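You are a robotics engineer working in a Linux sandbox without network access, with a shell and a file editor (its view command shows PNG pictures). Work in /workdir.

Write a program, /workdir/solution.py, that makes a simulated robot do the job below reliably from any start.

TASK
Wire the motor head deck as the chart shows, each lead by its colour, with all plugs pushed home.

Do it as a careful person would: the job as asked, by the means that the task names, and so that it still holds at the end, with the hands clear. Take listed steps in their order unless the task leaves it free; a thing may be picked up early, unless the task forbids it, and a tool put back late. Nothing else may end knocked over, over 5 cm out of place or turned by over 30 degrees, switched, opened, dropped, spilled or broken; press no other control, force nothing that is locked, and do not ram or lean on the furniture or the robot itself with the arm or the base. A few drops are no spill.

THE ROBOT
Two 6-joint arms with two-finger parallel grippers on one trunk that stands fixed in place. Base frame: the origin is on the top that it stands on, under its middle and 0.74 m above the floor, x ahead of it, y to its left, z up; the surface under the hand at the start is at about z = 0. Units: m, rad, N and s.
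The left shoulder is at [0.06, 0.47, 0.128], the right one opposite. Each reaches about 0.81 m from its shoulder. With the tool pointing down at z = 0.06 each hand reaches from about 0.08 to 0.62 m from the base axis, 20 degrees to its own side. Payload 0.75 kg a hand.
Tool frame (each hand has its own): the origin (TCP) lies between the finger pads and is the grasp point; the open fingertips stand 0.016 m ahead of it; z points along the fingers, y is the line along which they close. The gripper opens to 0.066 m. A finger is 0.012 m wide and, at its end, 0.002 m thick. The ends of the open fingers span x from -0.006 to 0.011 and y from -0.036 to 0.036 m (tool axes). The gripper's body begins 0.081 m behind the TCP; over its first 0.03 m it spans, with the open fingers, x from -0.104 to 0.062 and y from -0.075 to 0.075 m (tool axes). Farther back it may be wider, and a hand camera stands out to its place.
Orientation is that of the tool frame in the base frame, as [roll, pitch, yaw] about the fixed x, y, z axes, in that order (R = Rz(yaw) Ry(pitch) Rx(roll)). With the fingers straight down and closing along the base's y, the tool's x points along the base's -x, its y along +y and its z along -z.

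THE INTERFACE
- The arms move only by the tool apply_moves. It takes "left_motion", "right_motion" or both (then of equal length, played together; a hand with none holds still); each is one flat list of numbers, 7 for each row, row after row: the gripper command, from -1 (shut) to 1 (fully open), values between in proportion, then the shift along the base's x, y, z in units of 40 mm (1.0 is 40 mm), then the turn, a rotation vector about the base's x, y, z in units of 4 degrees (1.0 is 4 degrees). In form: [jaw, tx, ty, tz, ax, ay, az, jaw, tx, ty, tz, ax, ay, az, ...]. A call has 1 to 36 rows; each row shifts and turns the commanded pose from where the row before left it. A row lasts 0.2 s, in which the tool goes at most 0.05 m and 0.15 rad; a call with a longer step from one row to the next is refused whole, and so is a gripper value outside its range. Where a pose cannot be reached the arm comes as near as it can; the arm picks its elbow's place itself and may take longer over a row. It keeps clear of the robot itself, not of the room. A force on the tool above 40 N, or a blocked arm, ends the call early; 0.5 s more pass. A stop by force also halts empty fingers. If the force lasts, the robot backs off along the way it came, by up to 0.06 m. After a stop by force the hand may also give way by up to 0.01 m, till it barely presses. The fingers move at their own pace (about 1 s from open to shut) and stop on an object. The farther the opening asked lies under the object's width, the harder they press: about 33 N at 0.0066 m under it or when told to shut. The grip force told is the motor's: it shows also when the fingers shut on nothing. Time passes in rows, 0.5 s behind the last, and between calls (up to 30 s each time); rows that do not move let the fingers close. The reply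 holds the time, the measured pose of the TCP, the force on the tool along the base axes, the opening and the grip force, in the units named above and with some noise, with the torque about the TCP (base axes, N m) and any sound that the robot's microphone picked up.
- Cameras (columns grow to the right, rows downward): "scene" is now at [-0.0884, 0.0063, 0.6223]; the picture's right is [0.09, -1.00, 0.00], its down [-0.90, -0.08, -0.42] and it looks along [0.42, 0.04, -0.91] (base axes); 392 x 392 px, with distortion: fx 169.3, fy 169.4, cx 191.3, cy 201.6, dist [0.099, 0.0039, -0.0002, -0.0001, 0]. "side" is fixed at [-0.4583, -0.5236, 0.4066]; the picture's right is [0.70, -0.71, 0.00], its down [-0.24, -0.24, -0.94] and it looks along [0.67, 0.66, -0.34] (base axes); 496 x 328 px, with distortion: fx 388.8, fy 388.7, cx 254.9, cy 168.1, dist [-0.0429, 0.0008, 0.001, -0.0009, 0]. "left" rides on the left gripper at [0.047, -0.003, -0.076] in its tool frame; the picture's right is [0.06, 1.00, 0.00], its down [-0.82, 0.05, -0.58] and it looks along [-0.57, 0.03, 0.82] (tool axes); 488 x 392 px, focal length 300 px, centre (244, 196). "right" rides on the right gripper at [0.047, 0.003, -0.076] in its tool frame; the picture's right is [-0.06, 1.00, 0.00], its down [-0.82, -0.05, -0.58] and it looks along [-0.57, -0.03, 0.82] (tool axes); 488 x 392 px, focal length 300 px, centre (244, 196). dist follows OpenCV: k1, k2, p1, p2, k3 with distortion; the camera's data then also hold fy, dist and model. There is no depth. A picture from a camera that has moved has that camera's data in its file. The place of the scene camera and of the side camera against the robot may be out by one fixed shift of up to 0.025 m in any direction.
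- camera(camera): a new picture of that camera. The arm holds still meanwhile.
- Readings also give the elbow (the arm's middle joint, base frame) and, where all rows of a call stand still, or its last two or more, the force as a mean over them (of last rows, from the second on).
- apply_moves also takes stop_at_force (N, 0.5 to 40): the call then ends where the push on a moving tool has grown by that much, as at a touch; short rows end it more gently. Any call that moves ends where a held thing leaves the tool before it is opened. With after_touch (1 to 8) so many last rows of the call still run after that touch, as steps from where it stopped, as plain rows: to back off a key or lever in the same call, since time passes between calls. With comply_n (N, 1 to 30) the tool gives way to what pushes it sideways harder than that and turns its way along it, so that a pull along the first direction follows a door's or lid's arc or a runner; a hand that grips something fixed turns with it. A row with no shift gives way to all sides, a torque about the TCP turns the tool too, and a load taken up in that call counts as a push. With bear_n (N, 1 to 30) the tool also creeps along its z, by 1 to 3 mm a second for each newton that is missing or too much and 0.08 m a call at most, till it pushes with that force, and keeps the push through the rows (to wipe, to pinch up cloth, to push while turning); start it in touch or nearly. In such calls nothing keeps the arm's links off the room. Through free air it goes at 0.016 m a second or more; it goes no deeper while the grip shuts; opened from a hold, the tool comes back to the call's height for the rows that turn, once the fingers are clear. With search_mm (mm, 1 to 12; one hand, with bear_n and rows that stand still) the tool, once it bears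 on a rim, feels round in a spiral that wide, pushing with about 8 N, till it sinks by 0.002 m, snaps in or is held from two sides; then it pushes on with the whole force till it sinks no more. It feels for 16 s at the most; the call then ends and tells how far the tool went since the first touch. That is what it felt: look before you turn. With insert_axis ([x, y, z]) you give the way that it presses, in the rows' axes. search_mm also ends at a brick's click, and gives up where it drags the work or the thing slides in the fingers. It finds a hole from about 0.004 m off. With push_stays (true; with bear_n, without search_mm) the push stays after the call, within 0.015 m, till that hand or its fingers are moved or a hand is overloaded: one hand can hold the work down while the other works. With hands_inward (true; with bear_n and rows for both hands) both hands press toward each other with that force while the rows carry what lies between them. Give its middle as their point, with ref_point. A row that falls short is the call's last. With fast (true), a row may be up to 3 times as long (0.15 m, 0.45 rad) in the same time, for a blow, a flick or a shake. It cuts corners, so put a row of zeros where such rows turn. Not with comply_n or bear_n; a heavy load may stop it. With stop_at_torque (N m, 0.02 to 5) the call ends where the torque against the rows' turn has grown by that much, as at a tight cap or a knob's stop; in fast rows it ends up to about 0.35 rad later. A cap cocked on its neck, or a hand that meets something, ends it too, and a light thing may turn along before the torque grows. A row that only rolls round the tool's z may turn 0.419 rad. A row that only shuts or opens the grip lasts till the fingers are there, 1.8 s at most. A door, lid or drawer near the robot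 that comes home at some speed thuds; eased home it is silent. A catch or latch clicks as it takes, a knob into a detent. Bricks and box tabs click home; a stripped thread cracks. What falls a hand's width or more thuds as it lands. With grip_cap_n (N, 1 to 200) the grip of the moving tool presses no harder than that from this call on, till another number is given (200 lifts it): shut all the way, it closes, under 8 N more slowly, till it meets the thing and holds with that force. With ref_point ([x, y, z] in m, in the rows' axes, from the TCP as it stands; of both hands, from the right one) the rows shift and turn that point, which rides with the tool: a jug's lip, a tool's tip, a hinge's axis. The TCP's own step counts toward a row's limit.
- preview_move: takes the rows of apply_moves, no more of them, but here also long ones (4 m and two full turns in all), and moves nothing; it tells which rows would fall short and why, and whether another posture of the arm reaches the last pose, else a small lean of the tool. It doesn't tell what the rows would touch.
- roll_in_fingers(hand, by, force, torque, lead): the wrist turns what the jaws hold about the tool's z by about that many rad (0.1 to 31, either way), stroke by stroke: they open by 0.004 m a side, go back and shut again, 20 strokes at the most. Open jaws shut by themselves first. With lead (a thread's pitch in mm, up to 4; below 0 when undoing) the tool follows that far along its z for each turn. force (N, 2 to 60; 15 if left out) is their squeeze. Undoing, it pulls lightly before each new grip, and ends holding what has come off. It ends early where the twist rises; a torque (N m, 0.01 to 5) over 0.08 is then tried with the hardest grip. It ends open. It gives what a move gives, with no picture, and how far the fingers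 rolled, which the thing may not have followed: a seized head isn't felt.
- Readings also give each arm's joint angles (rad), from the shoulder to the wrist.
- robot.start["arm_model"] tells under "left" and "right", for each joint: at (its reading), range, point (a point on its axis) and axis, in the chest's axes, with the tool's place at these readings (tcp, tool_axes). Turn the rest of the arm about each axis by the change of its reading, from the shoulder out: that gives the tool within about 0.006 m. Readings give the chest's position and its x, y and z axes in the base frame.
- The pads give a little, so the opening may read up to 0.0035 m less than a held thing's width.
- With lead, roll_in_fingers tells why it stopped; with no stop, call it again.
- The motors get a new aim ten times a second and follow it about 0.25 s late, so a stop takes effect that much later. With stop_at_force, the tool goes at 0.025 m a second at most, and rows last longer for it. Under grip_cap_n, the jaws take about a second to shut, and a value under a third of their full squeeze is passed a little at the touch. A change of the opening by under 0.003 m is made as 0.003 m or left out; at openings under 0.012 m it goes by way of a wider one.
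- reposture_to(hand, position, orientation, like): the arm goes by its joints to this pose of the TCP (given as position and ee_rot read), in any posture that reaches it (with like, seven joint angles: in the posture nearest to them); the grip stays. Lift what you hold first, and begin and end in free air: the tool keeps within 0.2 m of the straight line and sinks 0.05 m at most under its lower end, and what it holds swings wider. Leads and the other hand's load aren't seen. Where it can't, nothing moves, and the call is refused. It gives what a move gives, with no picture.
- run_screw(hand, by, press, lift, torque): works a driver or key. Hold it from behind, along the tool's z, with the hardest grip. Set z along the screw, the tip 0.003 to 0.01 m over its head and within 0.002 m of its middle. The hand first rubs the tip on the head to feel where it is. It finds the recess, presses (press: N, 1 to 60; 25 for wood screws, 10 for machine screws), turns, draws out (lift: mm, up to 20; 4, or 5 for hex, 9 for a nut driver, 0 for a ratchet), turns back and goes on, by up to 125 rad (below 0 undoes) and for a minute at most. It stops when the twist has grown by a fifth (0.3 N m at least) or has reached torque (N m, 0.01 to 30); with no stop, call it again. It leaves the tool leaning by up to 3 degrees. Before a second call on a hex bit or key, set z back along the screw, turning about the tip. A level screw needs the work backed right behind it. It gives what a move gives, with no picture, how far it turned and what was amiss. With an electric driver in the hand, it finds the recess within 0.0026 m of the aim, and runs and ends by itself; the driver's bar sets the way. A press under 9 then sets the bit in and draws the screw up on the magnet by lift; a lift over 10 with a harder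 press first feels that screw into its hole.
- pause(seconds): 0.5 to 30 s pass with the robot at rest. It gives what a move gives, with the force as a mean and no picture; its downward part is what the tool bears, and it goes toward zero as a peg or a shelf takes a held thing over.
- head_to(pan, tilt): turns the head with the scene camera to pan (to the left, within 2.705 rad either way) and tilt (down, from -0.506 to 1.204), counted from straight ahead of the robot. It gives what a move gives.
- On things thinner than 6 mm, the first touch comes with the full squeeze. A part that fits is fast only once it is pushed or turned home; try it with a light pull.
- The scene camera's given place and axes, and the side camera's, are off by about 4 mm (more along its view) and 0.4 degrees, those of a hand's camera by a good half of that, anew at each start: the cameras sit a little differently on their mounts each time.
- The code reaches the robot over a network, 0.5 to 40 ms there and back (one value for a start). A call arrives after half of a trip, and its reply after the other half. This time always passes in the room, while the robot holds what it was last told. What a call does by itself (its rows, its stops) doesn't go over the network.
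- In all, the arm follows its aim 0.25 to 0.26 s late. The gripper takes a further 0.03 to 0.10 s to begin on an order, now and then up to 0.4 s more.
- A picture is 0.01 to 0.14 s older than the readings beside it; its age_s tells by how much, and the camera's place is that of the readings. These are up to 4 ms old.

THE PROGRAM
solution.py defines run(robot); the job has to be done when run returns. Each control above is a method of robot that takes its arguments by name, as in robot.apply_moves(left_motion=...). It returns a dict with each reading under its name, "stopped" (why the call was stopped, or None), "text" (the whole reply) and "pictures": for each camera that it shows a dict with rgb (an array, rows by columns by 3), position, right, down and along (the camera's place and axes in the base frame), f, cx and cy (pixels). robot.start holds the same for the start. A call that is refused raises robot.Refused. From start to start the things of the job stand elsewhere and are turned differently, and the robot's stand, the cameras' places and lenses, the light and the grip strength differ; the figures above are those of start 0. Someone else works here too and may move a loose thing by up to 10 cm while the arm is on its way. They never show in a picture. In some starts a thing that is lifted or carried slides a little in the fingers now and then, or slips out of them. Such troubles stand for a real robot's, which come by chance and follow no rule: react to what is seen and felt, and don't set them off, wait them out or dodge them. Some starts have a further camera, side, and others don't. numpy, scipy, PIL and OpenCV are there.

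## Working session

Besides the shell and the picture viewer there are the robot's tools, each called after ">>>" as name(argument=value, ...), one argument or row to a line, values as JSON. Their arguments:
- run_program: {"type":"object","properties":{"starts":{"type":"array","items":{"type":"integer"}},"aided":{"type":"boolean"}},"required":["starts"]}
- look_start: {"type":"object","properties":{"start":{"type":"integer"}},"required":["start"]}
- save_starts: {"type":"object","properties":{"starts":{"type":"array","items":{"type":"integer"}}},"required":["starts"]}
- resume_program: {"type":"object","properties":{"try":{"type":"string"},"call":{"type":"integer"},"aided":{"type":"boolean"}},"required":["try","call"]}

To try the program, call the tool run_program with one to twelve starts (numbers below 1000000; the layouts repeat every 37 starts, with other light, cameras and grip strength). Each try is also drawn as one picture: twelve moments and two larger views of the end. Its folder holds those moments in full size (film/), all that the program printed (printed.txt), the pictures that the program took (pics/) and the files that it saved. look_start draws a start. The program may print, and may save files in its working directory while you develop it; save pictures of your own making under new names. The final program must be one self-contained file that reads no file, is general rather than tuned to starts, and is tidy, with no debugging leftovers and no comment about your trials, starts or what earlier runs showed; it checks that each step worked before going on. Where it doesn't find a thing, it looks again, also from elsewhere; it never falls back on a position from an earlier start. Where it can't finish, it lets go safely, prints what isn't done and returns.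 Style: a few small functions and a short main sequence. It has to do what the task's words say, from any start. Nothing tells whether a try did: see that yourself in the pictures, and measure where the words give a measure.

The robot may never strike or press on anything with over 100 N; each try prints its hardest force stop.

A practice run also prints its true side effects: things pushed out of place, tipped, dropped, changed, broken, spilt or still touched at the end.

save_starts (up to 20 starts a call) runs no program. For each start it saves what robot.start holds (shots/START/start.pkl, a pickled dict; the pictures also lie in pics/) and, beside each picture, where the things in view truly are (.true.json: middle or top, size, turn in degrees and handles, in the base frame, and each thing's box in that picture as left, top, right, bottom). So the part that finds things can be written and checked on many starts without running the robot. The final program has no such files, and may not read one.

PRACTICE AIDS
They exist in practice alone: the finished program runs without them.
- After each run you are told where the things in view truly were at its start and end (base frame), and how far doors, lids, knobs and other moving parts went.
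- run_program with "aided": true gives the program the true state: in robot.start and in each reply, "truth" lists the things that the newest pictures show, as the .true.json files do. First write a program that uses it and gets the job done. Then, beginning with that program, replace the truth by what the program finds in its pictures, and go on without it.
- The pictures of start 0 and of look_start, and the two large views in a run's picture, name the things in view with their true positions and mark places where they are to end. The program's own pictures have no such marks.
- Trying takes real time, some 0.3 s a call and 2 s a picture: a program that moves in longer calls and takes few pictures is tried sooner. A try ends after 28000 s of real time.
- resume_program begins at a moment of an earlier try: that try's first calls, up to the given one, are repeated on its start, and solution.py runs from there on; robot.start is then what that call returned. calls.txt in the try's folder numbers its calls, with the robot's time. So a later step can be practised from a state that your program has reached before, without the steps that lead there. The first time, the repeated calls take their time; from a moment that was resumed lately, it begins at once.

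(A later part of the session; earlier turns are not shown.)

```bash
cd /workdir; cat src/d_cal.py src/d_room.py src/e_see.py src/e_t_chart.py
```

```text
# ---------------------------------------------------------------- calibration

# Where a hand looks at the deck from: its swing in degrees, how far beside the deck's middle, and how high.
VIEWPOINTS = [(90, 0.05, 0.3), (90, 0.17, 0.2), (135, 0.1, 0.24), (180, 0.06, 0.25),
              (45, 0.03, 0.24), (0, 0.13, 0.22), (-45, 0.08, 0.25), (-80, 0.08, 0.24)]


def looking_pose(arm, eye, target, heading):
    """The tool's pose that points its camera from the eye at the target, drawn toward the shoulder till it is in reach."""
    for back in np.arange(0, 0.4, 0.02):
        place = eye + unit((SHOULDER * [1, arm.side, 1] - eye) * [1, 1, 0]) * back
        along = unit(target - place)
        right = unit(np.cross(along, level(heading)))
        pose = frame(np.c_[right, np.cross(along, right), along], place) @ np.linalg.inv(arm.mount())
        if arm.reaches(pose):
            return pose
    raise Trouble("no place to look from")


def park(arm):
    arm.move(hand_pose(np.pi - arm.side * 45 * DEG, 0, np.array([0.22, 0.36 * arm.side, 0.24])))


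def adjust(arms, deck, sightings):
    """Fits the arms' joint and camera errors and the deck's pose to all sightings of the deck."""
    doubt = np.r_[np.array([2, 2, 2, 4, 3, 4, 0.25, 0.25, 0.25]) * DEG, np.array([2, 2, 3]) * MM]

    def misfit(x):
        pose, rows = frame(turn(x[2] * Z), [x[0], x[1], 0]), [x[3:] / np.tile(doubt, len(arms))]
        for arm, view, camera in sightings:
            errors = x[3:].reshape(-1, 12)[arms.index(arm)]
            eye = arm.tool(view.q, errors) @ np.linalg.inv(chain(view.q, arm.side)[0]) @ view.given @ frame(turn(errors[6:9]), errors[9:])
            gap = carry(np.linalg.inv(eye) @ pose, CORNERS) - carry(np.linalg.inv(camera), CORNERS)
            rows.append((gap / [1.5 * MM, 1.5 * MM, 2 * MM]).ravel())
        return np.concatenate(rows)

    start = np.r_[deck[:2, 3], turn_of(deck[:3, :3])[2], np.ravel([arm.errors for arm in arms])]
    x = least_squares(misfit, start, loss="soft_l1", f_scale=2, x_scale=0.01, ftol=1e-4).x
    for arm, errors in zip(arms, x[3:].reshape(-1, 12)):
        arm.errors = errors
    return frame(turn(x[2] * Z), [x[0], x[1], 0])


def find_deck(robot):
    for pan, tilt in ((0, 1.1), (0.3, 1.2), (-0.3, 1.2), (0, 0.8)):
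        robot.head_to(pan=pan, tilt=tilt)
        deck = rough_deck(View(robot.camera(camera="scene")["pictures"]["scene"]))
        if deck is not None:
            return deck
    raise Trouble("the deck was not found")


def calibrate(arms, deck):
    """Each hand looks at the deck from several sides, which tells where the deck and the hands truly are."""
    sightings = []
    for arm in arms:
        seen = 0
        for swing, aside, height in VIEWPOINTS:
            heading, middle = np.pi - arm.side * swing * DEG, deck[:3, 3] + [-0.02, 0, 0.03]
            eye = np.maximum(middle + level(heading) * aside + height * Z, [0.1, -1, 0])
            arm.move(looking_pose(arm, eye, middle - level(heading) * 0.02, heading))
            view = arm.look()
            guesses = [deck] if seen else [deck, rough_deck(view)]
            agree, camera = max((track_deck(view, guess) for guess in guesses if guess is not None), key=lambda fit: fit[0])
            note("calib", arm.name, round(agree), ((view.pose @ np.linalg.inv(camera))[:3, 3] - deck[:3, 3]) / MM)
            if agree > 70:
                sightings.append((arm, view, camera))
                deck, seen = adjust(arms, deck, sightings), seen + 1
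        park(arm)
        if seen < 4:
            raise Trouble(f"the {arm.name} hand did not see the deck")
    return deck


# ---------------------------------------------------------------- room for the hands

PIN, BODY, CONE, THICK = np.array([14, 24, 9, 11]) * MM
CLAMPS = np.radians([60, -60, 140, -140])
# The chart's lean, the height of its drawing's middle, and the card's corners in the drawing's axes.
CHART_LEAN, CHART_HEIGHT, CARD = 59 * DEG, 0.11, np.array([[-0.128, -0.27], [0.19, 0.135]])
HAND = np.array([[x, side * y, z] for side in (-1, 0, 1) for x, y, z in (
    (-0.104, 0.035, -0.105), (-0.104, 0.035, -0.16), (-0.06, 0.04, -0.081), (0.062, 0.04, -0.081), (0.075, 0.04, -0.11),
    (-0.03, 0.075, -0.081), (0.03, 0.075, -0.081), (0.025, 0.03, -0.045), (-0.025, 0.03, -0.045))])


class Deck:
    """The deck where it stands, the chart behind it, and which of its sockets have been filled."""

    def __init__(self, pose):
        self.pose, self.middle, self.chart, self.filled = pose, pose[:3, 3], None, {}
        self.sockets = {name: carry(pose, place) for name, place in SOCKETS.items()}

    def local(self, places):
        return carry(np.linalg.inv(self.pose), places)

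    def rim(self, angle, beyond=0.0):
        return carry(self.pose, level(angle) * (DISC_RADIUS + beyond))

    def covers(self, places, margin=0.0):
        """Which places lie over the disc or over one of its clamps."""
        local = self.local(places)
        over = np.hypot(local[..., 0], local[..., 1]) < DISC_RADIUS + margin
        for angle in CLAMPS:
            over |= (abs(local @ level(angle) - DISC_RADIUS) < 0.02 + margin) & (abs(local @ level(angle + np.pi / 2)) < 0.011 + margin)
        return over

    def headroom(self, pose):
        """How far the hand's body stays above the bench, the wired deck and the robot's own parts."""
        places = carry(pose, HAND)
        x, y, z = self.local(places).T
        tops = [self.covers(places, 0.005) * 0.025, (np.hypot(places[:, 0] + 0.14 * z, places[:, 1]) < 0.05) * 0.6,
                (np.hypot(places[:, 0] - SHOULDER[0], abs(places[:, 1]) - SHOULDER[1]) < 0.085) * 0.2]
        for (x0, y0, _), (x1, y1, top) in [*BLOCKS.values(), MOTOR_BODY]:
            tops.append(((x0 - 0.005 < x) & (x < x1 + 0.005) & (y0 - 0.005 < y) & (y < y1 + 0.005)) * (top + BODY))
        return (z - np.max(tops, axis=0)).min()

    def finger_room(self, pose, socket):
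        """How far, up to a safe distance, the fingers stay from the other plugs' tops when they push one home from this pose."""
        tops = [carry(np.linalg.inv(pose), self.sockets[name] + (PIN + BODY + CONE) * Z) for name in self.filled if name != socket]
        return min([0.006] + [max(abs(x) - 0.018, abs(y) - 0.023) for x, y, _ in tops])

    def clears_chart(self, pose, margin=0.02):
        """Whether the hand's body stays in front of the chart, over it or beside it."""
        places = carry(pose, HAND)
        _, along, before = carry(np.linalg.inv(self.chart), places).T
        beside = (along < CARD[0, 1] - 2 * margin) | (along > CARD[1, 1] + 2 * margin)
        return np.all((before > margin) | beside | (places[:, 2] > carry(self.chart, CARD[1, 0] * X)[2] + 2 * margin))

    def suits(self, arm, *poses):
        return all(arm.reaches(pose) and self.headroom(pose) > 0.002 and self.clears_chart(pose) for pose in poses)


def rise(arm, height):
    pose = arm.tool()
    if pose[2, 3] < height - 0.003:
        arm.move(shifted(pose, (height - pose[2, 3]) * Z))


def travel(arm, deck, pose, height):
    """Up to that height, over and down to the pose; round the front of the chart if that stands in the way."""
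    up, over = (shifted(end, max(height - end[2, 3], 0) * Z) for end in (arm.tool(), pose))
    ways = []
    for farthest in (1, 0.35, 0.3, 0.25, 0.2, 0.15):
        stops = [arm.tool(), up, *(shifted(end, min(farthest - end[0, 3], 0) * X) for end in (up, over)), over, pose]
        way = arm.way([stop for last, stop in zip(stops, stops[1:-1]) if abs(stop - last).max() > 0.005] + [pose], 0.035)
        ways.append((sum(not deck.clears_chart(arm.tool(q)) for q in way), way))
        if not ways[-1][0]:
            break
    note("detour", [n for n, _ in ways]) if ways[0][0] else None
    arm.move(way=min(ways, key=lambda way: way[0])[1])


def make_way(arms, arm=None):
    """Parks every hand but this one at its own side."""
    for other in arms:
        if other is not arm and other.side * other.tool()[1, 3] < 0.3:
            rise(other, 0.18)
            park(other)


# ---------------------------------------------------------------- seeing the leads

PAD, GRIP = np.array([-0.001, 0, 0.01]), 0.032
# Red over green, blue over green, and green, as logarithms relative to the bench top: in shade, in glare, and their spread.
TINTS = {"brown": [(0.55, -0.25, -1.25), (0.24, 0.01, -0.4), (0.09, 0.1, 0.26)],
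         "black": [(-0.03, 0.08, -1.7), (-0.04, 0.14, -0.65), (0.09, 0.08, 0.22)],
         "blue": [(-0.55, 0.9, -0.9), (-0.3, 0.65, -0.3), (0.18, 0.18, 0.4)],
         "green": [(-1.05, -0.75, -0.3), (-0.75, -0.45, 0.15), (0.2, 0.18, 0.4)],
         "red": [(1.3, 0.1, -1.35), (0.7, 0.1, -0.5), (0.18, 0.13, 0.35)],
         "white": [(-0.04, 0.13, 0.12), (-0.06, 0.17, 0.35), (0.07, 0.065, 0.15)]}
BARE, ROUGHLY_BARE = [(0, 0, -0.3), (0, 0, 0), (0.08, 0.07, 0.3)], [(0, 0, -0.01), (0, 0, 0), (0.21, 0.3, 0.8)]
# A tint is plainly reddish, blue or green where its product with one of these is over 1.
VIVID = np.array([[2, 0, 0], [0, 2.7, 0], [-2, 0, 0]])
# Half the width along the length.
PLUG_SHAPE = [-BODY / 2 - CONE, -BODY / 2, 1e-5 - BODY / 2, BODY / 2, BODY / 2 + 1e-5], [2 * MM, 3.9 * MM, THICK / 2, THICK / 2, -MM]
CORD_SHAPE = [0], [1.8 * MM]


def tints(rgb):
    r, g, b = cv2.split(np.log(cv2.GaussianBlur(rgb.astype("f4"), (0, 0), 0.6) + 12))
    return np.dstack([r - g, b - g, g])


def bench_tint(seen):
    return np.median(seen[seen[..., 2] >= np.median(seen[..., 2])], axis=0)


def likeness(relative, tint):
    shade, glare, spread = np.array(tint, "f4")
    away, line = (relative - shade) / spread, (glare - shade) / spread
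    return np.exp(-0.5 * ((away - np.clip(away @ line / (line @ line), 0, 1)[..., None] * line) ** 2).sum(-1)).astype("f4")


def shades(seen, shown, size):
    """The bench top's tint behind each pixel, with its soft shadows but without what lies on it."""
    usual = bench_tint(seen[shown > 0] if shown.any() else seen)
    weight = cv2.erode(shown * likeness(seen - usual, ROUGHLY_BARE) ** 2, np.ones((5, 5)))
    total = cv2.GaussianBlur(weight, (0, 0), size)[..., None] + 0.05
    return usual + cv2.GaussianBlur((seen - usual) * weight[..., None], (0, 0), size) / total


def flat_grid(along, across, cell):
    x, y = np.meshgrid(np.arange(-along, along + cell / 2, cell), np.arange(-across, across + cell / 2, cell))
    return np.dstack([x, y, 0 * x])


class BenchView:
    """An open hand's picture of the bench: where the bench shows, and what lies on it."""

    def __init__(self, view, deck):
        self.view, seen = view, tints(view.rgb)
        pixels = np.indices(seen.shape[1::-1]).T.reshape(-1, 2)
        floor = view.on_level(pixels, 0)
        x, y, _ = deck.local(floor).T
        covered = deck.covers(floor, MM) | deck.covers(view.on_level(pixels, DISC_TOP), MM)
        self.shown = free_part(view) * ~covered.reshape(seen.shape[:2])
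        relative = seen - shades(seen, self.shown, 0.01 * view.focal / view.pose[2, 3])
        self.bare = likeness(relative, BARE)
        before_chart = ((x < 0.17) | (abs(y) > 0.33)).reshape(seen.shape[:2])
        likes = np.array([likeness(relative, tint) for tint in TINTS.values()])
        self.like = dict(zip(TINTS, np.minimum(1.3 * likes, 1) * (likes == likes.max(0)) * self.shown * before_chart))
        self.middle = view.on_level([view.centre], THICK / 2)[0]

    def at(self, image, pose, along, across, cell=MM):
        return sample(image, self.view.project(carry(pose, flat_grid(along, across, cell))))

    def clutter(self, pose, along, across, but=None):
        """How much of this patch is covered, but for the lead of that colour; what the picture does not show counts a little."""
        free = self.bare if but is None else self.bare + cv2.dilate(self.like[but], np.ones((5, 5)))
        return np.where(self.at(self.shown, pose, along, across) > 0.5, self.at(free, pose, along, across) < 0.2, 0.1).mean()

    def match(self, colour, shape, length, centre, reach, headings, cell):
        """Scores and poses of the shape wherever it fits near the centre, the best first."""
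        x, y, _ = np.moveaxis(flat_grid(length, 0.012, cell), 2, 0)
        mask, found = np.clip((np.interp(x, *shape) - abs(y)) / cell + 0.5, 0, 1).astype("f4"), []
        for heading in headings:
            pose = frame(turn(heading * Z), centre)
            patch = self.at(self.like[colour], pose, reach + length, reach + 0.012, cell)
            grain = (np.indices(patch.shape).sum(0) % 2 * 0.16).astype("f4")
            scores = cv2.matchTemplate(patch + grain, mask, cv2.TM_CCOEFF_NORMED)
            peaks = (scores > 0.5) & (scores == cv2.dilate(scores, np.ones((9, 9))))
            found += [(score, pose @ frame(origin=middle)) for score, middle in zip(scores[peaks], flat_grid(reach, reach, cell)[peaks])]
        return sorted((fit for fit in found if self.at(self.shown, fit[1], 0.016, 0.008, 0.008).all()), key=lambda fit: -fit[0])

    def plugs(self, colour, centre=None, reach=0.21):
        """The score and the pose, with x toward the pin, of each plug of this colour that lies near the centre."""
        plugs, centre = [], self.middle if centre is None else centre
        for _, pose in self.match(colour, PLUG_SHAPE, 0.03, centre, reach, np.arange(24) * 15 * DEG, 1.5 * MM):
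            if len(plugs) < 4 and all(np.any(abs(carry(np.linalg.inv(other), pose[:3, 3])) > [0.025, 0.009, 1]) for _, other in plugs):
                headings = heading_of(pose) + np.arange(-10, 11, 2) * DEG
                plugs += self.match(colour, PLUG_SHAPE, 0.03, pose[:3, 3], 3 * MM, np.r_[headings, headings + np.pi], 0.5 * MM)[:1]
        return [plug for plug in plugs if plug[0] > 0.68]

    def cords(self, colour, centre=None, reach=0.21):
        """The same for straight stretches of its cord."""
        centre = (self.middle if centre is None else centre) * [1, 1, 0] + 2 * MM * Z
        return self.match(colour, CORD_SHAPE, 0.015, centre, reach, np.arange(24) * 15 * DEG, MM)


def see_hole(view, place):
    """How clearly the picture shows a socket's hole near this place, and where."""
    radius = np.linalg.norm(flat_grid(3 * MM, 3 * MM, 0.2 * MM), axis=2) / MM
    ring = np.interp(radius, [1.7, 2.3, 2.8, 3.1], [-1, 1, 1, 0]).astype("f4")
    patch = sample(np.log(view.rgb.min(2).astype("f4") + 30), view.project(place + flat_grid(7 * MM, 7 * MM, 0.2 * MM)))
    scores = np.nan_to_num(cv2.matchTemplate(patch, ring, cv2.TM_CCOEFF_NORMED, mask=(radius < 3).astype("f4")), posinf=0)
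    return scores.max(), place + flat_grid(4 * MM, 4 * MM, 0.2 * MM).reshape(-1, 3)[scores.argmax()]


def held_pose(slant, tilt=0.0):
    """Pose in the tool's axes of a well-gripped plug's tip, x along the plug, when it slants from the fingers toward the camera."""
    axes = turn(tilt * X) @ turn((slant - np.pi / 2) * Y) @ np.diag([1, -1, -1])
    return frame(axes, PAD + axes[:, 0] * GRIP)


def slant_of(held):
    return np.arctan2(held[0, 0], held[2, 0])


def held_outline(on_edge):
    """Weighted points on the silhouette of a plug held by its faces or its edges, measured from its tip: right, left, upper and lower."""
    def line(start, end, count, weight):
        return np.c_[np.linspace(start, end, count) * MM, np.full(count, weight / count)]

    half, flank, outer, inner, heel = (6.6, 1, 3.1, 4.7, -2.3) if on_edge else (5.4, 4, 5.2, 5.2, -3.5)
    right, left = (np.r_[line((-15.5, half * s, flank), (-17.5, half * s, flank), 3, 0.4),
                         line((-6, 1.65 * s, 0), (-2, 1.65 * s, 0), 3, 0.6),
                         line((-42, 3.2 * s, 0), (-46.3, 2.5 * s, 0), 5, 0.7)] for s in (-1, 1))
    upper = np.r_[line((-14.3, -4, outer), (-14.3, -2.4, inner), 3, 0.75), line((-14.3, 4, outer), (-14.3, 2.4, inner), 3, 0.75),
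                  line((-0.3, -0.5, 1.2), (-0.3, 0.5, 1.2), 3, 1.2)]
    lower = np.r_[line((-38.3, -4.8, heel), (-38.3, 4.8, heel), 2, 0.8), line((-46.8, -2.1, -1.3), (-46.8, 2.1, -1.3), 2, 0.6)]
    return right, left, upper, lower


def silhouette_maps(views):
    """How clearly each pixel has an edge with bare bench to its right, left, above and below, in the pictures that show most bench."""
    seen = np.array([tints(view.rgb) for view in views])
    bare = likeness(seen - bench_tint(seen[:, 30:115, 190:300]), ROUGHLY_BARE)
    barest = cv2.GaussianBlur(bare.transpose(1, 2, 0), (0, 0), 1).argmax(2)
    share = cv2.GaussianBlur(np.eye(len(views), dtype="f4")[barest], (0, 0), 1.5).transpose(2, 0, 1)
    smooth, maps = cv2.GaussianBlur(sum(view.rgb * part[..., None] for view, part in zip(views, share)), (0, 0), 0.7), []
    for right, down in ((1, 0), (-1, 0), (0, -1), (0, 1)):
        slope = np.linalg.norm(cv2.Sobel(smooth, -1, abs(right), abs(down), scale=0.125), axis=2)
        peak = cv2.dilate(slope, np.ones((1 + 6 * abs(down), 1 + 6 * abs(right))))
        maps.append(slope / (peak + 5) * np.roll((bare * share).sum(0), (-3 * down, -3 * right), (0, 1)))
    return maps


def see_held(views, camera, width):
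    """How well a plug's silhouette fits between the fingers in these pictures, and its pose there."""
    def search(maps, near, usual, cell, reach):
        middle, axes = carry(near, -PIN * X), usual[:3, :3]
        ray = unit(middle - camera[:3, 3])
        steps = np.stack(np.meshgrid(*(np.arange(-n, n + 1) for n in reach)), -1).reshape(-1, 3) * cell * MM
        tips, facing = middle + steps @ [unit(np.cross(Y, ray)), Y, ray] + PIN * axes[:, 0], [1, 1, np.clip(4 * ray @ axes[:, 0], -1, 1)]
        score = sum(sample(edges, views[0].project(tips[:, None] + (part[:, :3] * facing) @ axes.T, camera)) @ part[:, 3]
                    for edges, part in zip(maps, outline))
        score -= (((tips - usual[:3, 3]) @ axes / [0.01, 0.008, 0.006] + [0.15, 0, 0]) ** 2).sum(1)
        return score.max(), frame(axes, tips[score.argmax()])

    sharp, outline = silhouette_maps(views), held_outline(width > 0.011)
    soft = [cv2.GaussianBlur(edges, (0, 0), 1.3) * 1.5 for edges in sharp]
    rough = [search(soft, usual, usual, (0.7, 0.7, 2), (14, 4, 4)) for usual in map(held_pose, np.arange(4, 110, 5) * DEG)]
    rough.sort(key=lambda fit: -fit[0])
    score, held = max((search(sharp, held, held_pose(slant_of(held) + more * DEG, tilt * DEG), (0.25, 0.25, 0.8), (3, 3, 3))
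                       for _, held in rough[:3] for more in (-3, -1.5, 0, 1.5, 3) for tilt in (-4, -2, 0, 2, 4)), key=lambda fit: fit[0])
    return score, shifted(held, MM * unit((camera - held)[:3, 3]))


def cord_at_foot(view, tool, held):
    """Whether a cord of the held plug's colour or of a vivid one runs up to its foot, where pushing it home would pinch the cord."""
    def arcs(*radii):
        return middle + scale * np.multiply.outer(radii, np.c_[np.sin(angles), -np.cos(angles)])

    def crosses(cord, pixels):
        before_fingers = pixels[..., 1] < view.project(carry(tool, [0.006, 0, 0.018]))[1]
        return cv2.erode((cord & before_fingers).astype("u1"), np.ones((1, 4)), borderValue=0).any(1).all()

    foot, seen, angles = carry(tool @ held, -PIN * X), tints(view.rgb) * np.array([1, 1, 0.35], "f4"), np.arange(-84, 85, 4) * DEG
    middle, scale = view.project(foot), view.focal * MM / np.linalg.norm(foot - view.pose[:3, 3])
    near, far, face = arcs(7, 8), arcs(8.5, 9.5, 10.5), middle + scale * (flat_grid(3, 2, 1) + 2 * Y)[..., :2]
    block, plug = (np.median(sample(seen, pixels), axis=(0, 1)) for pixels in (arcs(*range(7, 15)), face))
    own = np.linalg.norm(sample(seen, far) - plug, axis=2) < np.linalg.norm(sample(seen, far) - block, axis=2)
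    return crosses(own, far) or any(crosses(sample(seen, near) @ hue > 1, near) for hue in VIVID if max(block @ hue, plug @ hue) < 0.7)


# ---------------------------------------------------------------- reading the chart

DOTS = 0.85 * np.array(list(SOCKETS.values())) * [1, 1, 0]
INKS = {"brown": (0.42, 0.23, 0.16), "black": (0.15, 0.15, 0.15), "blue": (0.16, 0.28, 0.63),
        "green": (0.2, 0.62, 0.24), "red": (0.73, 0.17, 0.16), "white": (0.95, 0.95, 0.95)}


def find_diagram(view, deck, ink):
    """The pose of the chart's drawing of the deck, found by the dots on its sockets."""
    away = np.linalg.norm(flat_grid(0.11, 0.11, 2 * MM)[:, :, None] - DOTS, axis=3).min(2)
    dots = np.interp(away / MM, [3, 6, 9, 30, 31], [1, 0, -0.15, -0.1, 0]).astype("f4")
    found = []
    for behind, yaw in itertools.product(np.arange(0.15, 0.34, 0.01), np.arange(-24, 25, 3) * DEG):
        pose = frame(turn(yaw * Z) @ turn(-CHART_LEAN * Y), deck.middle + [behind, 0, CHART_HEIGHT])
        scores = cv2.matchTemplate(sample(ink, view.project(carry(pose, flat_grid(0.15, 0.31, 2 * MM)))), dots, cv2.TM_CCORR)
        found.append((scores.max(), pose @ frame(origin=flat_grid(0.04, 0.2, 2 * MM).reshape(-1, 3)[scores.argmax()])))
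    return max(found, key=lambda fit: fit[0])[1]


def see_chart(view, deck):
    """The pose of the chart's drawing, and for each colour the sockets that it marks with it."""
    rgb = cv2.GaussianBlur(view.rgb.astype("f4") + 1, (0, 0), 0.8)
    relative = rgb / cv2.morphologyEx(rgb, cv2.MORPH_CLOSE, np.ones((25, 25)))
    ink = cv2.morphologyEx(1 - relative.min(2), cv2.MORPH_OPEN, np.ones((5, 5))) * free_part(view)
    pose, wiring = find_diagram(view, deck, ink), {colour: [] for colour in INKS}
    pixels = view.project(carry(pose, DOTS))[None]
    for socket, dot, shown in zip(SOCKETS, sample(relative, pixels)[0], sample(free_part(view), pixels)[0]):
        colour = min(INKS, key=lambda colour: np.linalg.norm(dot - INKS[colour]))
        if shown and np.linalg.norm(dot - INKS[colour]) < 0.3:
            wiring[colour].append(socket)
    return pose, wiring


def read_chart(arms, deck):
    """Notes where the chart stands; gives, for each colour, the two sockets that it joins."""
    for arm in arms:
        make_way(arms, arm)
        middle = deck.middle + [0.26, 0.05, CHART_HEIGHT]
        for aside in (0, 0, 0.02, -0.02):
            eye = np.array([deck.middle[0] - 0.03, middle[1] + aside, 0.32])
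            arm.move(looking_pose(arm, eye, middle + [0, aside, -0.05], np.pi))
            view = arm.look()
            keep(view=view.pose, tool=view.tool, tag="chart")
            deck.chart, wiring = see_chart(view, deck)
            note("chart", wiring)
            if all(len(sockets) == 2 for sockets in wiring.values()):
                return wiring
            middle = deck.chart[:3, 3]
    raise Trouble("the chart could not be read")
```

```bash
cd /workdir; cat src/f_pick.py
```

```text
# ---------------------------------------------------------------- taking up a plug

class Lead:
    """A lead, the two sockets that it joins, and where it was seen last."""
    SLACK = 0.16

    def __init__(self, colour, sockets, deck):
        self.colour, self.sockets, self.place, self.misses = colour, sockets, None, 0
        self.length = np.linalg.norm(deck.sockets[sockets[0]] - deck.sockets[sockets[1]]) + self.SLACK


def survey(arm, deck, place):
    """Looks down on the bench at that place, from as far back as keeps the hand off the chart."""
    arm.opening, place = OPEN, place * [1, 1, 0]
    for back in np.arange(0.03, 0.5, 0.02):
        pose = looking_pose(arm, place + [-back, 0, 0.28], place + 0.02 * X, np.pi)
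        if deck.clears_chart(pose, 0.035):
            travel(arm, deck, pose, 0.17)
            view = arm.look()
            keep(view=view.pose, tool=view.tool, tag="survey")
            return BenchView(view, deck)
    raise Trouble("no place to look from")


def search_places(deck, arm):
    """Places on this arm's side whose pictures together cover the bench."""
    near = deck.middle[1] * arm.side + 0.19
    places = (0.33, near), (0.1, near - 0.03), (0.12, 0.28), (0.27, 0.33), (0.28, 0.46), (0.42, 0.36)
    return [np.array([x, y * arm.side, 0]) for x, y in places]


def find_leads(arms, deck, leads):
    """Notes where each lead lies: at its clearest plug, or else at its clearest stretch of cord."""
    benches = []
    for arm in arms:
        make_way(arms, arm)
        benches += [survey(arm, deck, place) for place in search_places(deck, arm)]
    for lead in leads:
        found = [fit for bench in benches for fit in bench.plugs(lead.colour)]
        found = found or [fit for bench in benches for fit in bench.cords(lead.colour)]
        if found:
            lead.place = carry(max(found, key=lambda fit: fit[0])[1], -0.03 * X)


def pick_pose(arm, deck, plug, leans=(30, 22, 15, 8, 0, -10)):
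    """The hand's pose with its fingertips on the bench on both sides of the lying plug, or None."""
    fingertips = np.array([[x, y, 0.016] for x in (-0.006, 0.006) for y in (-0.013, 0.013)])
    for twist, lean in itertools.product((0, 7, -7, 14, -14), leans):
        pose = hand_pose(heading_of(plug) + twist * DEG, lean * DEG, carry(plug, (PIN + BODY / 2 - GRIP) * X), PAD)
        pose[2, 3] -= carry(pose, fingertips)[:, 2].min()
        free = not deck.covers(carry(pose, np.r_[fingertips, fingertips * [1.5, 1.2, 0]]), 2 * MM).any()
        high, low = shifted(pose, 0.15 * Z), shifted(pose, 0.07 * Z)
        if free and deck.suits(arm, pose, low) and arm.clears_itself(high, low, pose):
            return pose


def crowding(bench, plug):
    """How much lies where the fingers would close on the plug, on its worse side."""
    return max(bench.clutter(plug @ frame(origin=[-0.007, y, 0]), 0.017, 0.003) for y in (-0.012, 0.012))


def find_loose(arm, deck, lead, benches, finder):
    """The pose of a plug or a stretch of cord that the hand can take, from the first of these pictures that shows one, or None."""
    for bench in benches:
        found = sorted(finder(bench, lead.colour)[:60], key=lambda fit: 2 * crowding(bench, fit[1]) - fit[0])
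        note("survey", lead.colour, [(round(float(s), 2), (deck.local(p[:3, 3])[:2] / MM).round().tolist(), round(heading_of(p) / DEG), round(float(crowding(bench, p)), 2)) for s, p in found[:3]])
        for _, pose in found[lead.misses % 2:] + found[:1]:
            if crowding(bench, pose) < 0.45 + 0.1 * lead.misses and pick_pose(arm, deck, pose) is not None:
                return pose


def close_in(arm, deck, lead, thing, finder):
    """Looks at the lying thing from close by till the hand is right over it; gives its pose, the pose to grip it in, and its crowding."""
    pose = pick_pose(arm, deck, thing)
    for _ in range(3):
        if pose is None:
            break
        travel(arm, deck, shifted(pose, 0.07 * Z), 0.15 if np.linalg.norm((arm.tool() - pose)[:2, 3]) > 0.05 else 0)
        view = arm.look()
        keep(view=view.pose, tool=view.tool, tag="hover", colour=lead.colour)
        bench = BenchView(view, deck)
        near = finder(bench, lead.colour, thing[:3, 3], 0.03)
        if not near:
            raise Trouble("it is no longer where it was")
        before, thing = thing, min(near, key=lambda fit: np.linalg.norm((fit[1] - thing)[:3] @ [0.05, 0, 0, 10]) - fit[0])[1]
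        note(lead.colour, "hover", round(near[0][0], 2), (thing - before)[:2, 3] / MM, round(heading_of(thing) / DEG), "crowd", round(float(crowding(bench, thing)), 2))
        pose = pick_pose(arm, deck, thing)
        if pose is not None and thing[:3, 0] @ before[:3, 0] > 0.95 and np.linalg.norm((thing - before)[:3, 3]) < 0.015:
            return thing, pose, crowding(bench, thing)
    raise Trouble("the hand could not get over it")


def pinch(arm, pose, thinnest, thickest):
    """Sets the fingertips down at the pose and shuts them on a thing of that thickness."""
    arm.opening = 0.021
    arm.settle(shifted(pose, 0.02 * Z), PAD, 1.5 * MM)
    arm.press([pose], -2 * Z, PAD, step=0.01)
    note("down", (arm.tool() - pose)[:3, 3] / MM @ pose[:3, :3], "lean", round(np.arcsin(pose[2, 0]) / DEG))
    if arm.tool()[2, 3] > pose[2, 3] + 0.005:
        raise Trouble("the fingers met something beside it")
    if arm.force[2] > 12:
        arm.press([arm.tool()], -2 * Z, PAD)
    arm.grip(0, 3)
    note("width", arm.width / MM)
    if not thinnest < arm.width < thickest:
        arm.grip(0.021)
        raise Trouble("the fingers did not get it alone")


def take(arm, deck, lead, plug):
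    """Grips the lying plug and lifts it; gives its pose in the hand."""
    plug, pose, crowded = close_in(arm, deck, lead, plug, BenchView.plugs)
    pinch(arm, pose, 0.0085, 0.013)
    held = np.linalg.inv(arm.tool()) @ plug @ frame(origin=(PIN + BODY / 2) * X)
    rise(arm, 0.045)
    if crowded > 0.06 and lead.misses < 2:
        raise Trouble("the fingers may have caught a cord with the plug")
    return frame(held_pose(slant_of(held))[:3, :3], held[:3, 3] * [1, 0, 1])


def shift_lead(arm, deck, lead, cord, spot):
    """Draws a lead whose plugs cannot be taken to a free spot, by its cord."""
    pinch(arm, close_in(arm, deck, lead, cord, BenchView.cords)[1], 0.001, 0.006)
    travel(arm, deck, frame(arm.tool()[:3, :3], spot + 0.095 * Z), 0.095)
    lead.place = spot


def check_grip(arm):
    if arm.width < 0.008:
        raise Trouble("the plug slipped out of the fingers")


# ---------------------------------------------------------------- standing a plug up in the fingers

def swing_poses(deck, held, slant, angle):
    """The hand's poses that keep the pin's tip at the foot of the rim while the plug turns in the fingers to that slant."""
    foot, pad, now = deck.rim(angle, MM) + 0.002 * Z, carry(held, -GRIP * X), slant_of(held)
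    return [hand_pose(heading_of(deck.pose) + angle + np.pi, (25 * DEG - b) / 3, foot, pad + GRIP * np.array([np.sin(b), 0, np.cos(b)]))
            for b in np.linspace(now, slant, int(abs(now - slant) / (7 * DEG)) + 2)]


class Lane:
    """The free bench on one side of the deck: angles at which the hand can work at the rim, and a spot for a lead's loose end."""

    def __init__(self, arm, deck, lead, socket):
        def cost(angle, beyond, along, across, pull):
            patch = frame(deck.pose[:3, :3] @ turn(angle * Z), deck.rim(angle, beyond))
            return self.bench.clutter(patch, along, across, lead.colour) + pull * np.linalg.norm((patch[:3, 3] - deck.sockets[socket])[:2])

        self.bench = survey(arm, deck, deck.middle + [0, 0.21 * arm.side, 0])
        angles = np.radians([*range(72, 130, 7), 152, 160, 170]) * arm.side
        self.angles = sorted((angle for angle in angles if deck.suits(arm, *swing_poses(deck, held_pose(80 * DEG), 25 * DEG, angle))),
                             key=lambda angle: cost(angle, 0.022, 0.018, 0.01, 3))
        distances = np.array([0.08, 0.1, 0.12]) + 0.015 * min(lead.misses, 3)
        spots = [(angle, beyond) for angle in np.radians(range(85, 135, 5)) * arm.side for beyond in distances
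                 if np.linalg.norm((deck.rim(angle, beyond) - arm.shoulder)[:2]) > 0.21]
        if not self.angles or not spots:
            raise Trouble(f"the {arm.name} hand has no room beside the deck")
        self.spot = deck.rim(*min(spots, key=lambda spot: cost(*spot, 0.04, 0.03, 1)))
        note("lane", np.degrees(self.angles[:3]), deck.local(self.spot)[:2] / MM)


def turn_upright(arm, deck, held, slant, angle):
    """With a light grip, sets the pin against the deck's rim and swings the hand over it."""
    swing, inward = swing_poses(deck, held, slant, angle), unit(deck.middle - deck.rim(angle))
    start = shifted(swing[0], 0.002 * Z - 0.007 * inward)
    travel(arm, deck, shifted(start, 0.025 * Z - 0.005 * inward), 0.08)
    arm.settle(start, held[:3, 3], 1.5 * MM, 2)
    arm.play(rest=1, grip_cap_n=8)
    arm.press([swing[0], *swing], 3 * inward, held[:3, 3])
    note("swing", round(angle / DEG), (arm.tool() - swing[-1])[:3, 3] / MM @ turn(heading_of(swing[0]) * Z), arm.force)
    arm.press([shifted(swing[-1], -0.008 * inward)], 0 * Z, PAD, grip_cap_n=200)


def measure_held(arm, deck, angle):
    """Looks at the held plug against the bench beside the deck; gives its pose in the hand."""
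    views, usual = [], held_pose(30 * DEG)[:3, 3]
    for aside, beyond in ((-3.5, 0.022), (3.5, 0.04), (-7, 0.055), (8, 0.02)):
        pose = hand_pose(heading_of(deck.pose) + angle + np.pi, 0, deck.rim(angle + aside * DEG, beyond) + 0.035 * Z, usual)
        travel(arm, deck, pose, 0.14 if np.linalg.norm((arm.tool() - pose)[:2, 3]) > 0.07 else 0)
        check_grip(arm)
        views.append(arm.look())
        keep(view=views[-1].pose, tool=arm.tool(), mount=arm.mount(), tag="pivoted", colour=arm.colour, n=len(views))
        if len(views) > 1:
            score, held = see_held(views, arm.mount(), arm.width)
            note("held", round(score, 1), "slant", round(slant_of(held) / DEG), "slid", (carry(held, -GRIP * X) - PAD) @ held[:3, :3] / MM, true_held(arm, held))
            if score > (5, 4.6, 3.8)[len(views) - 2]:
                return held
    raise Trouble("the plug was not made out in the fingers")


def socket_poses(arm, deck, socket, held):
    """The hand's poses that stand the held plug on the socket, those that face the shoulder first."""
    place = deck.sockets[socket]
    poses = [hand_pose(bearing(arm.shoulder - place) + aside * DEG, -slant_of(held), place, held[:3, 3])
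             for aside in sorted(range(-90, 91, 10), key=abs)]
    return [pose for pose in poses if deck.suits(arm, shifted(pose, -0.02 * Z), shifted(pose, 0.07 * Z))]


def best_slant(arm, deck, socket):
    """A small slant of the plug in the fingers, well among those at which the hand can stand it on the socket."""
    slants = [slant for slant in np.arange(22, 58, 2) * DEG if socket_poses(arm, deck, socket, held_pose(slant))]
    if not slants:
        raise Trouble(f"{socket} is out of the {arm.name} hand's reach")
    wanted = min(slants[0] + 12 * DEG, np.mean(slants))
    return min(slants, key=lambda slant: abs(slant - wanted))


def stand_up(arm, deck, socket, held, angles):
    """Turns the plug in the fingers till it can be stood on the socket; gives its pose in the hand."""
    slant = best_slant(arm, deck, socket)
    for attempt in range(4):
        firm = np.linalg.norm(held[:3, 3] - PAD) < GRIP + 0.0055
        if firm and 16 * DEG < slant_of(held) < slant + 8 * DEG and socket_poses(arm, deck, socket, held):
            return held
        if not slant < slant_of(held) < 87 * DEG or attempt == 3:
            raise Trouble("the plug does not sit in the fingers as needed")
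        turn_upright(arm, deck, held, slant - attempt * 6 * DEG, angles[attempt % len(angles)])
        held = measure_held(arm, deck, angles[attempt % len(angles)])
```

```bash
cd /workdir; cat src/g_plug.py src/h_job.py
```

```text
# ---------------------------------------------------------------- carrying a plug to its socket

def gap(points, *line):
    """The least distance, seen from above, between the points and a line with corners."""
    along = np.concatenate([np.linspace(a, b, 40) for a, b in zip(line, line[1:])])
    return min((np.linalg.norm((along - point)[:, :2], axis=1).min() for point in points), default=1)


def choose_pose(arm, deck, socket, held, anchor, tried):
    """The hand's pose at the socket that keeps the fingers off other plugs, and the cord, up to its anchor, off the empty sockets."""
    def merit(pose):
        ahead = level(heading_of(pose))
        loop, again = place - 0.03 * ahead, sum(ahead @ level(heading_of(other)) > 0.8 for other in tried)
        cord_room = min(gap(empty, place, loop, anchor), 0.015) + 2 * min(gap([place], loop, anchor), 0.026)
        trailing = min(ahead @ level(bearing(place - anchor)), 0.5) * deck.covers(anchor)
        strain = (1 - ahead @ level(bearing(arm.shoulder - place))) ** 2
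        return 10 * deck.finger_room(pose, socket) + cord_room + 0.012 * (trailing - strain) - 0.04 * again

    place, empty = deck.sockets[socket], [other for name, other in deck.sockets.items() if name not in {*deck.filled, socket}]
    return max(socket_poses(arm, deck, socket, held), key=merit)


def raised_pose(arm, place, height, like):
    """The hand high over that place, tipped toward its shoulder, with its wrist rolled as in the other pose."""
    for lower, lean in itertools.product((0, 0.03, 0.06), (30, 45, 60)):
        pose = hand_pose(bearing(arm.shoulder - place), -lean * DEG, np.r_[place[:2], height - lower], PAD)
        if arm.reaches(pose):
            return arm.tool(np.r_[arm.joints(pose)[:5], arm.joints(like)[5]])
    raise Trouble("the lead cannot be lifted high enough")


def lay_out(arm, deck, lead, pose, spot):
    """Lifts the lead till it hangs free, and lays its other plug down at the spot, pin outward, on the way to the pose."""
    outward, start = unit((spot - pose[:3, 3]) * [1, 1, 0]), arm.tool()[:3, 3]
    spot = spot + 0.04 * level(heading_of(pose))
    if deck.covers(start):
        arm.move(raised_pose(arm, start, lead.length + 0.11, pose), step=0.02)
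    arm.move(raised_pose(arm, spot + 0.025 * outward, lead.length + 0.08, pose), step=0.025)
    arm.play(rest=5)
    keep_scene(arm, "hang")
    check_grip(arm)
    arm.move(raised_pose(arm, spot + 0.025 * outward, lead.length + 0.025, pose),
             raised_pose(arm, spot - 0.04 * outward, lead.length - 0.03, pose), shifted(pose, 0.06 * Z + 0.015 * outward), step=0.02)


def carry_over(arm, deck, socket, held, pose, anchor):
    """Carries a lead's second plug past the first and on till the cord trails it, then back over its socket."""
    def over(start, direction, *distances):
        stops = (shifted(pose, np.r_[(start + far * direction)[:2], 0.11] - place) for far in distances)
        return [stop for stop in stops if deck.suits(arm, stop)][:1]

    place, here, ahead = deck.sockets[socket], carry(arm.tool(), held[:3, 3]), level(heading_of(pose))
    onward = level(bearing(place - anchor))
    beyond = over(place, unit(onward + 0.3 * ahead), 0.075, 0.06, 0.045, 0.03)
    note("beyond", [round(np.linalg.norm((stop - pose)[:2, 3]) / MM) for stop in beyond])
    arm.move(shifted(arm.tool(), (0.1 - here[2]) * Z), *over(here, ahead, 0), *over(anchor, ahead, 0.07, 0.05, 0.03),
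             *beyond, *beyond, shifted(pose, 0.06 * Z))


# ---------------------------------------------------------------- plugging in and out

def depth(arm, deck, socket, tip):
    return deck.sockets[socket][2] - carry(arm.tool(), tip)[2]


def sweep(arm, pose, *heights):
    """Lowers the plug over the socket to each height in turn, and leads it round there to push cords out from under it."""
    circle = [0 * X, *(0.013 * level(angle) for angle in np.linspace(0, 2.4 * np.pi, 13) + heading_of(pose)), 0 * X]
    arm.move(*(shifted(pose, height * Z + aside) for height in heights for aside in circle))


def probe(arm, deck, socket, tip, pose):
    """Sets the pin down at the pose and leans on it lightly; tells whether it sinks in."""
    for height in (0.009, 0.006, 0.003):
        arm.move(shifted(pose, height * Z))
    arm.press([shifted(pose, -MM * Z)], 0 * Z, tip)
    axes = turn(heading_of(pose) * Z)
    text = [(carry(arm.tool(), tip) - carry(pose, tip)) @ axes / MM]
    for push in (7, 7, 8, 10, 12):
        before = depth(arm, deck, socket, tip)
        arm.press([arm.tool()], -push * Z, tip)
        text += [(carry(arm.tool(), tip) - carry(pose, tip)) @ axes / MM, arm.force @ axes]
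        if depth(arm, deck, socket, tip) > 0.005 or depth(arm, deck, socket, tip) < before + MM and arm.force[2] > 7.5:
            break
    note("probe", "YES" if depth(arm, deck, socket, tip) > 0.004 else "NO ", *text, true_plug(arm, arm.colour))
    return depth(arm, deck, socket, tip) > 0.004


def feel_for_socket(arm, deck, socket, held, pose):
    """Looks for the hole and probes there till the pin goes in; tells whether it did."""
    tip, place = held[:3, 3], deck.sockets[socket]
    sweep(arm, pose, 0.045, 0.034, 0.024)
    arm.move(shifted(pose, 0.014 * Z))
    view = arm.look()
    keep(view=view.pose, tool=view.tool, mount=view.mount, tag="over", colour=arm.colour, socket=socket, held=held)
    check_grip(arm)
    clear, hole = see_hole(view, place)
    note("over", socket, round(float(clear), 2), (hole - place)[:2] / MM, true_plug(arm, arm.colour))
    aim = (hole if clear > 0.6 else place) - place
    sweep(arm, shifted(pose, aim), 0.014, 0.004)
    return any(probe(arm, deck, socket, tip, shifted(pose, aim + turn(heading_of(pose) * Z)[:, :2] @ aside * MM))
               for aside in ((0, 0), (0, 0), (-1.5, 0), (1.5, 0), (0, 1.3), (0, -1.3), (-3, 0), (3, 0), (0, 0)))


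def push_home(arm, deck, socket, tip):
    """Pushes straight down, harder and harder, till the plug has snapped in and is seated; tells whether it did."""
    home, push = shifted(arm.tool(), (depth(arm, deck, socket, tip) - PIN) * Z), -8 * Z
    for _ in range(9):
        enough = 20 if "snap" in arm.heard else 35
        if not arm.press([home], push, tip):
            break
        note("push", push, (carry(arm.tool(), tip) - deck.sockets[socket]) / MM, arm.force)
        if arm.force[2] > enough or depth(arm, deck, socket, tip) > PIN + 0.006:
            break
        push = push + 0.5 * arm.force * [1, 1, 0] - min(7, 37 - arm.force[2]) * Z
    arm.press([arm.tool()], -2 * Z, tip)
    return "snap" in arm.heard


def clear_of(pose):
    """The way of the open fingers from a standing plug."""
    return shifted(pose, 0.025 * Z - 0.02 * pose[:3, 2]), shifted(pose, 0.06 * Z - 0.04 * pose[:3, 2])


def let_go(arm):
    arm.grip(0.02)
    arm.move(*clear_of(arm.tool()))


def pull_out(arm, deck, socket, tip):
    """Pulls the held plug straight up, harder and harder, till it is free."""
    start = arm.tool()
    for pull in range(4, 36, 7):
        if depth(arm, deck, socket, tip) > 0.005:
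            arm.press([shifted(start, 0.004 * Z)], pull * Z, tip)
    arm.press([shifted(start, 0.035 * Z)], 0 * Z, tip, step=0.02)
    arm.retrim()


def grip_standing(arm, deck, socket):
    """Grips the plug that stands in the socket; gives the place of its tip in the hand."""
    held, before = held_pose(best_slant(arm, deck, socket)), deck.filled[socket]
    poses = socket_poses(arm, deck, socket, held)
    pose = shifted(max(poses, key=lambda pose: 500 * deck.finger_room(pose, socket) + pose[:2, 0] @ before[:2, 0]), -PIN * Z)
    near, far = clear_of(pose)
    arm.opening = 0.021
    travel(arm, deck, far, 0.17)
    arm.settle(near, PAD)
    arm.press([pose], 0 * Z, PAD, step=0.01)
    arm.grip(0, 3)
    note("unplug", (arm.tool() - pose)[:3, 3] / MM, arm.width / MM)
    if not 0.0085 < arm.width < 0.013:
        let_go(arm)
        raise Trouble(f"the plug in {socket} could not be gripped")
    return carry(np.linalg.inv(arm.tool()), deck.sockets[socket] - PIN * Z) * [1, 0, 1]


def unplug(arm, deck, socket):
    """Takes a plug out of its socket again; one that will not come is pushed back home."""
    arm.heard = ""
    for _ in range(3):
        pull_out(arm, deck, socket, grip_standing(arm, deck, socket))
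        if "pop" in arm.heard:
            note("pulled", true_plug(arm, arm.colour))
            del deck.filled[socket]
            return
        let_go(arm)
    push_home(arm, deck, socket, grip_standing(arm, deck, socket))
    let_go(arm)
    raise Trouble(f"the plug did not come out of {socket}")


def plug_in(arm, deck, lead, socket, held, lane):
    """Brings the held plug into the socket and lets go of it once it is home."""
    first, tried = [deck.sockets[name] for name in lead.sockets if name in deck.filled], []
    for attempt in range(5):
        check_grip(arm)
        if attempt:
            held = measure_held(arm, deck, lane.angles[0])
        held = stand_up(arm, deck, socket, held, lane.angles)
        pose = choose_pose(arm, deck, socket, held, first[0] if first else lane.spot, tried)
        note("route", round(np.degrees(heading_of(pose) - bearing(arm.shoulder - deck.sockets[socket]) + np.pi) % 360 - 180))
        if first:
            carry_over(arm, deck, socket, held, pose, first[0])
        else:
            lay_out(arm, deck, lead, pose, lane.spot)
        lead.place, arm.heard = lane.spot, ""
        ready = feel_for_socket(arm, deck, socket, held, pose) and not (attempt < 3 and cord_at_foot(arm.look(), arm.tool(), held))
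        keep_view(arm, "entered", socket=socket, colour=arm.colour, ready=ready)
        home = ready and push_home(arm, deck, socket, held[:3, 3])
        keep_view(arm, "home" if home else "failed", colour=arm.colour, socket=socket, held=held)
        note("HOME" if home else "FAILED", true_plug(arm, arm.colour))
        if home:
            deck.filled[socket] = pose
            return let_go(arm)
        pull_out(arm, deck, socket, held[:3, 3])
        tried.append(pose)
    raise Trouble(f"the plug did not go into {socket}")


def lay_down(arm, deck, spot):
    """Puts what the hand may hold on the bench at the spot, and lifts the hand."""
    if arm.opening == 0 and arm.width > 0.001:
        outward = unit(spot - deck.middle)
        pose = hand_pose(bearing(outward), 15 * DEG, spot - 0.02 * outward + 0.04 * Z)
        travel(arm, deck, pose, 0.14 if deck.covers(arm.tool()[:3, 3]) else 0.08)
    arm.grip(0.025)
    rise(arm, 0.15)


# ---------------------------------------------------------------- the job

def connect(arms, deck, lead):
    """Puts one more plug of this lead into a socket, or brings the lead to where that can be done."""
    arm = arms[int(lead.place[1] < deck.middle[1])]
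    arm.colour = lead.colour  # dev
    rim = deck.rim(100 * DEG * arm.side)
    near, far = sorted(lead.sockets, key=lambda name: (name not in deck.filled, np.linalg.norm(deck.sockets[name] - rim)))
    begun = near in deck.filled
    make_way(arms, arm)
    lane = Lane(arm, deck, lead, near)
    places = [lead.place, *sorted(search_places(deck, arm), key=lambda place: np.linalg.norm(place - lead.place))[:2 if begun else 6]]
    note("=====", lead.colour, far if begun else near, "misses", lead.misses)

    def benches():
        return itertools.chain([lane.bench], (survey(arm, deck, place) for place in places))

    plug = find_loose(arm, deck, lead, benches(), BenchView.plugs) if lead.misses % 4 < 3 else None
    try:
        if plug is not None:
            lead.place = carry(plug, -0.03 * X)
            plug_in(arm, deck, lead, far if begun else near, take(arm, deck, lead, plug), lane)
        elif begun:
            unplug(arm, deck, near)
            plug_in(arm, deck, lead, near, measure_held(arm, deck, lane.angles[0]), lane)
        elif (cord := find_loose(arm, deck, lead, benches(), BenchView.cords)) is not None:
            shift_lead(arm, deck, lead, cord, lane.spot)
        else:
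            lead.place = None
            find_leads(arms, deck, [lead])
            raise Trouble("it was not where it had been")
        lead.misses = lead.misses + 1 if plug is None else 0
    finally:
        lay_down(arm, deck, lane.spot)


def unfinished(deck, leads):
    return [lead for lead in leads if not set(lead.sockets) <= set(deck.filled)]


def wire(arms, deck, lead):
    """Works on one lead till both its plugs are home, a few tries at most."""
    for _ in range(9):
        try:
            if unfinished(deck, [lead]) and lead.place is not None:
                connect(arms, deck, lead)
        except Trouble as trouble:
            note("TROUBLE", trouble)
            print(f"The {lead.colour} lead needs another try: {trouble}.")
            lead.misses += 1


def check_sockets(arms, deck):
    """Looks at the deck from four places; a socket whose hole shows twice has lost its plug."""
    holes = []
    for arm, back in itertools.product(arms, (0.06, 0.01)):
        make_way(arms, arm)
        arm.opening = OPEN
        travel(arm, deck, looking_pose(arm, deck.middle + [-back, 0.03 * arm.side, 0.28], deck.middle + [-0.03, 0, 0.04], np.pi), 0.2)
        view = arm.look()
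        keep(view=view.pose, tool=view.tool, tag="final")
        note("check", np.array([see_hole(view, place)[0] for place in deck.sockets.values()]))
        holes += [name for name, place in deck.sockets.items() if see_hole(view, place)[0] > 0.82]
    deck.filled = {name: pose for name, pose in deck.filled.items() if holes.count(name) < 2}


def in_order(deck, leads):
    """The side of the longest lead, whose cord will lie over most sockets, comes last; on each side, what lies in the way comes first."""
    def rank(lead):
        x, y, _ = deck.local(lead.place)
        return y * deck.local(max(leads, key=lambda other: other.length).place)[1] > 0, np.hypot(x / 2, abs(y) - DISC_RADIUS)

    return sorted(leads, key=rank)


def wire_deck(arms, deck, leads):
    """Wires the leads, and comes back to any that is left."""
    for _ in range(3):
        try:
            find_leads(arms, deck, unfinished(deck, leads))
            note({l.colour: (deck.local(l.place)[:2] / MM).round().tolist() for l in leads if l.place is not None})
            for lead in in_order(deck, [lead for lead in unfinished(deck, leads) if lead.place is not None]):
                wire(arms, deck, lead)
            check_sockets(arms, deck)
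            if not unfinished(deck, leads):
                return
        except Trouble as trouble:
            print(f"Looking again: {trouble}.")
    empty = [name for name in SOCKETS if name not in deck.filled]
    raise Trouble("no plug is home in " + ", ".join(empty) if empty else "the sockets could not be checked")


def run(robot):
    arms = [Arm(robot, "left", 1), Arm(robot, "right", -1)]
    try:
        make_way(arms)
        deck = Deck(calibrate(arms, find_deck(robot)))
        keep(deck=deck.pose, errors=[a.errors for a in arms])
        leads = [Lead(colour, sockets, deck) for colour, sockets in read_chart(arms, deck).items()]
        wire_deck(arms, deck, leads)
        last_look(arms, deck)  # dev
        print("Done: every plug has snapped home as the chart shows.")
    except (Trouble, robot.Refused) as trouble:
        print(f"Not done: {trouble}.")
    with contextlib.suppress(Trouble, robot.Refused):
        make_way(arms)
```

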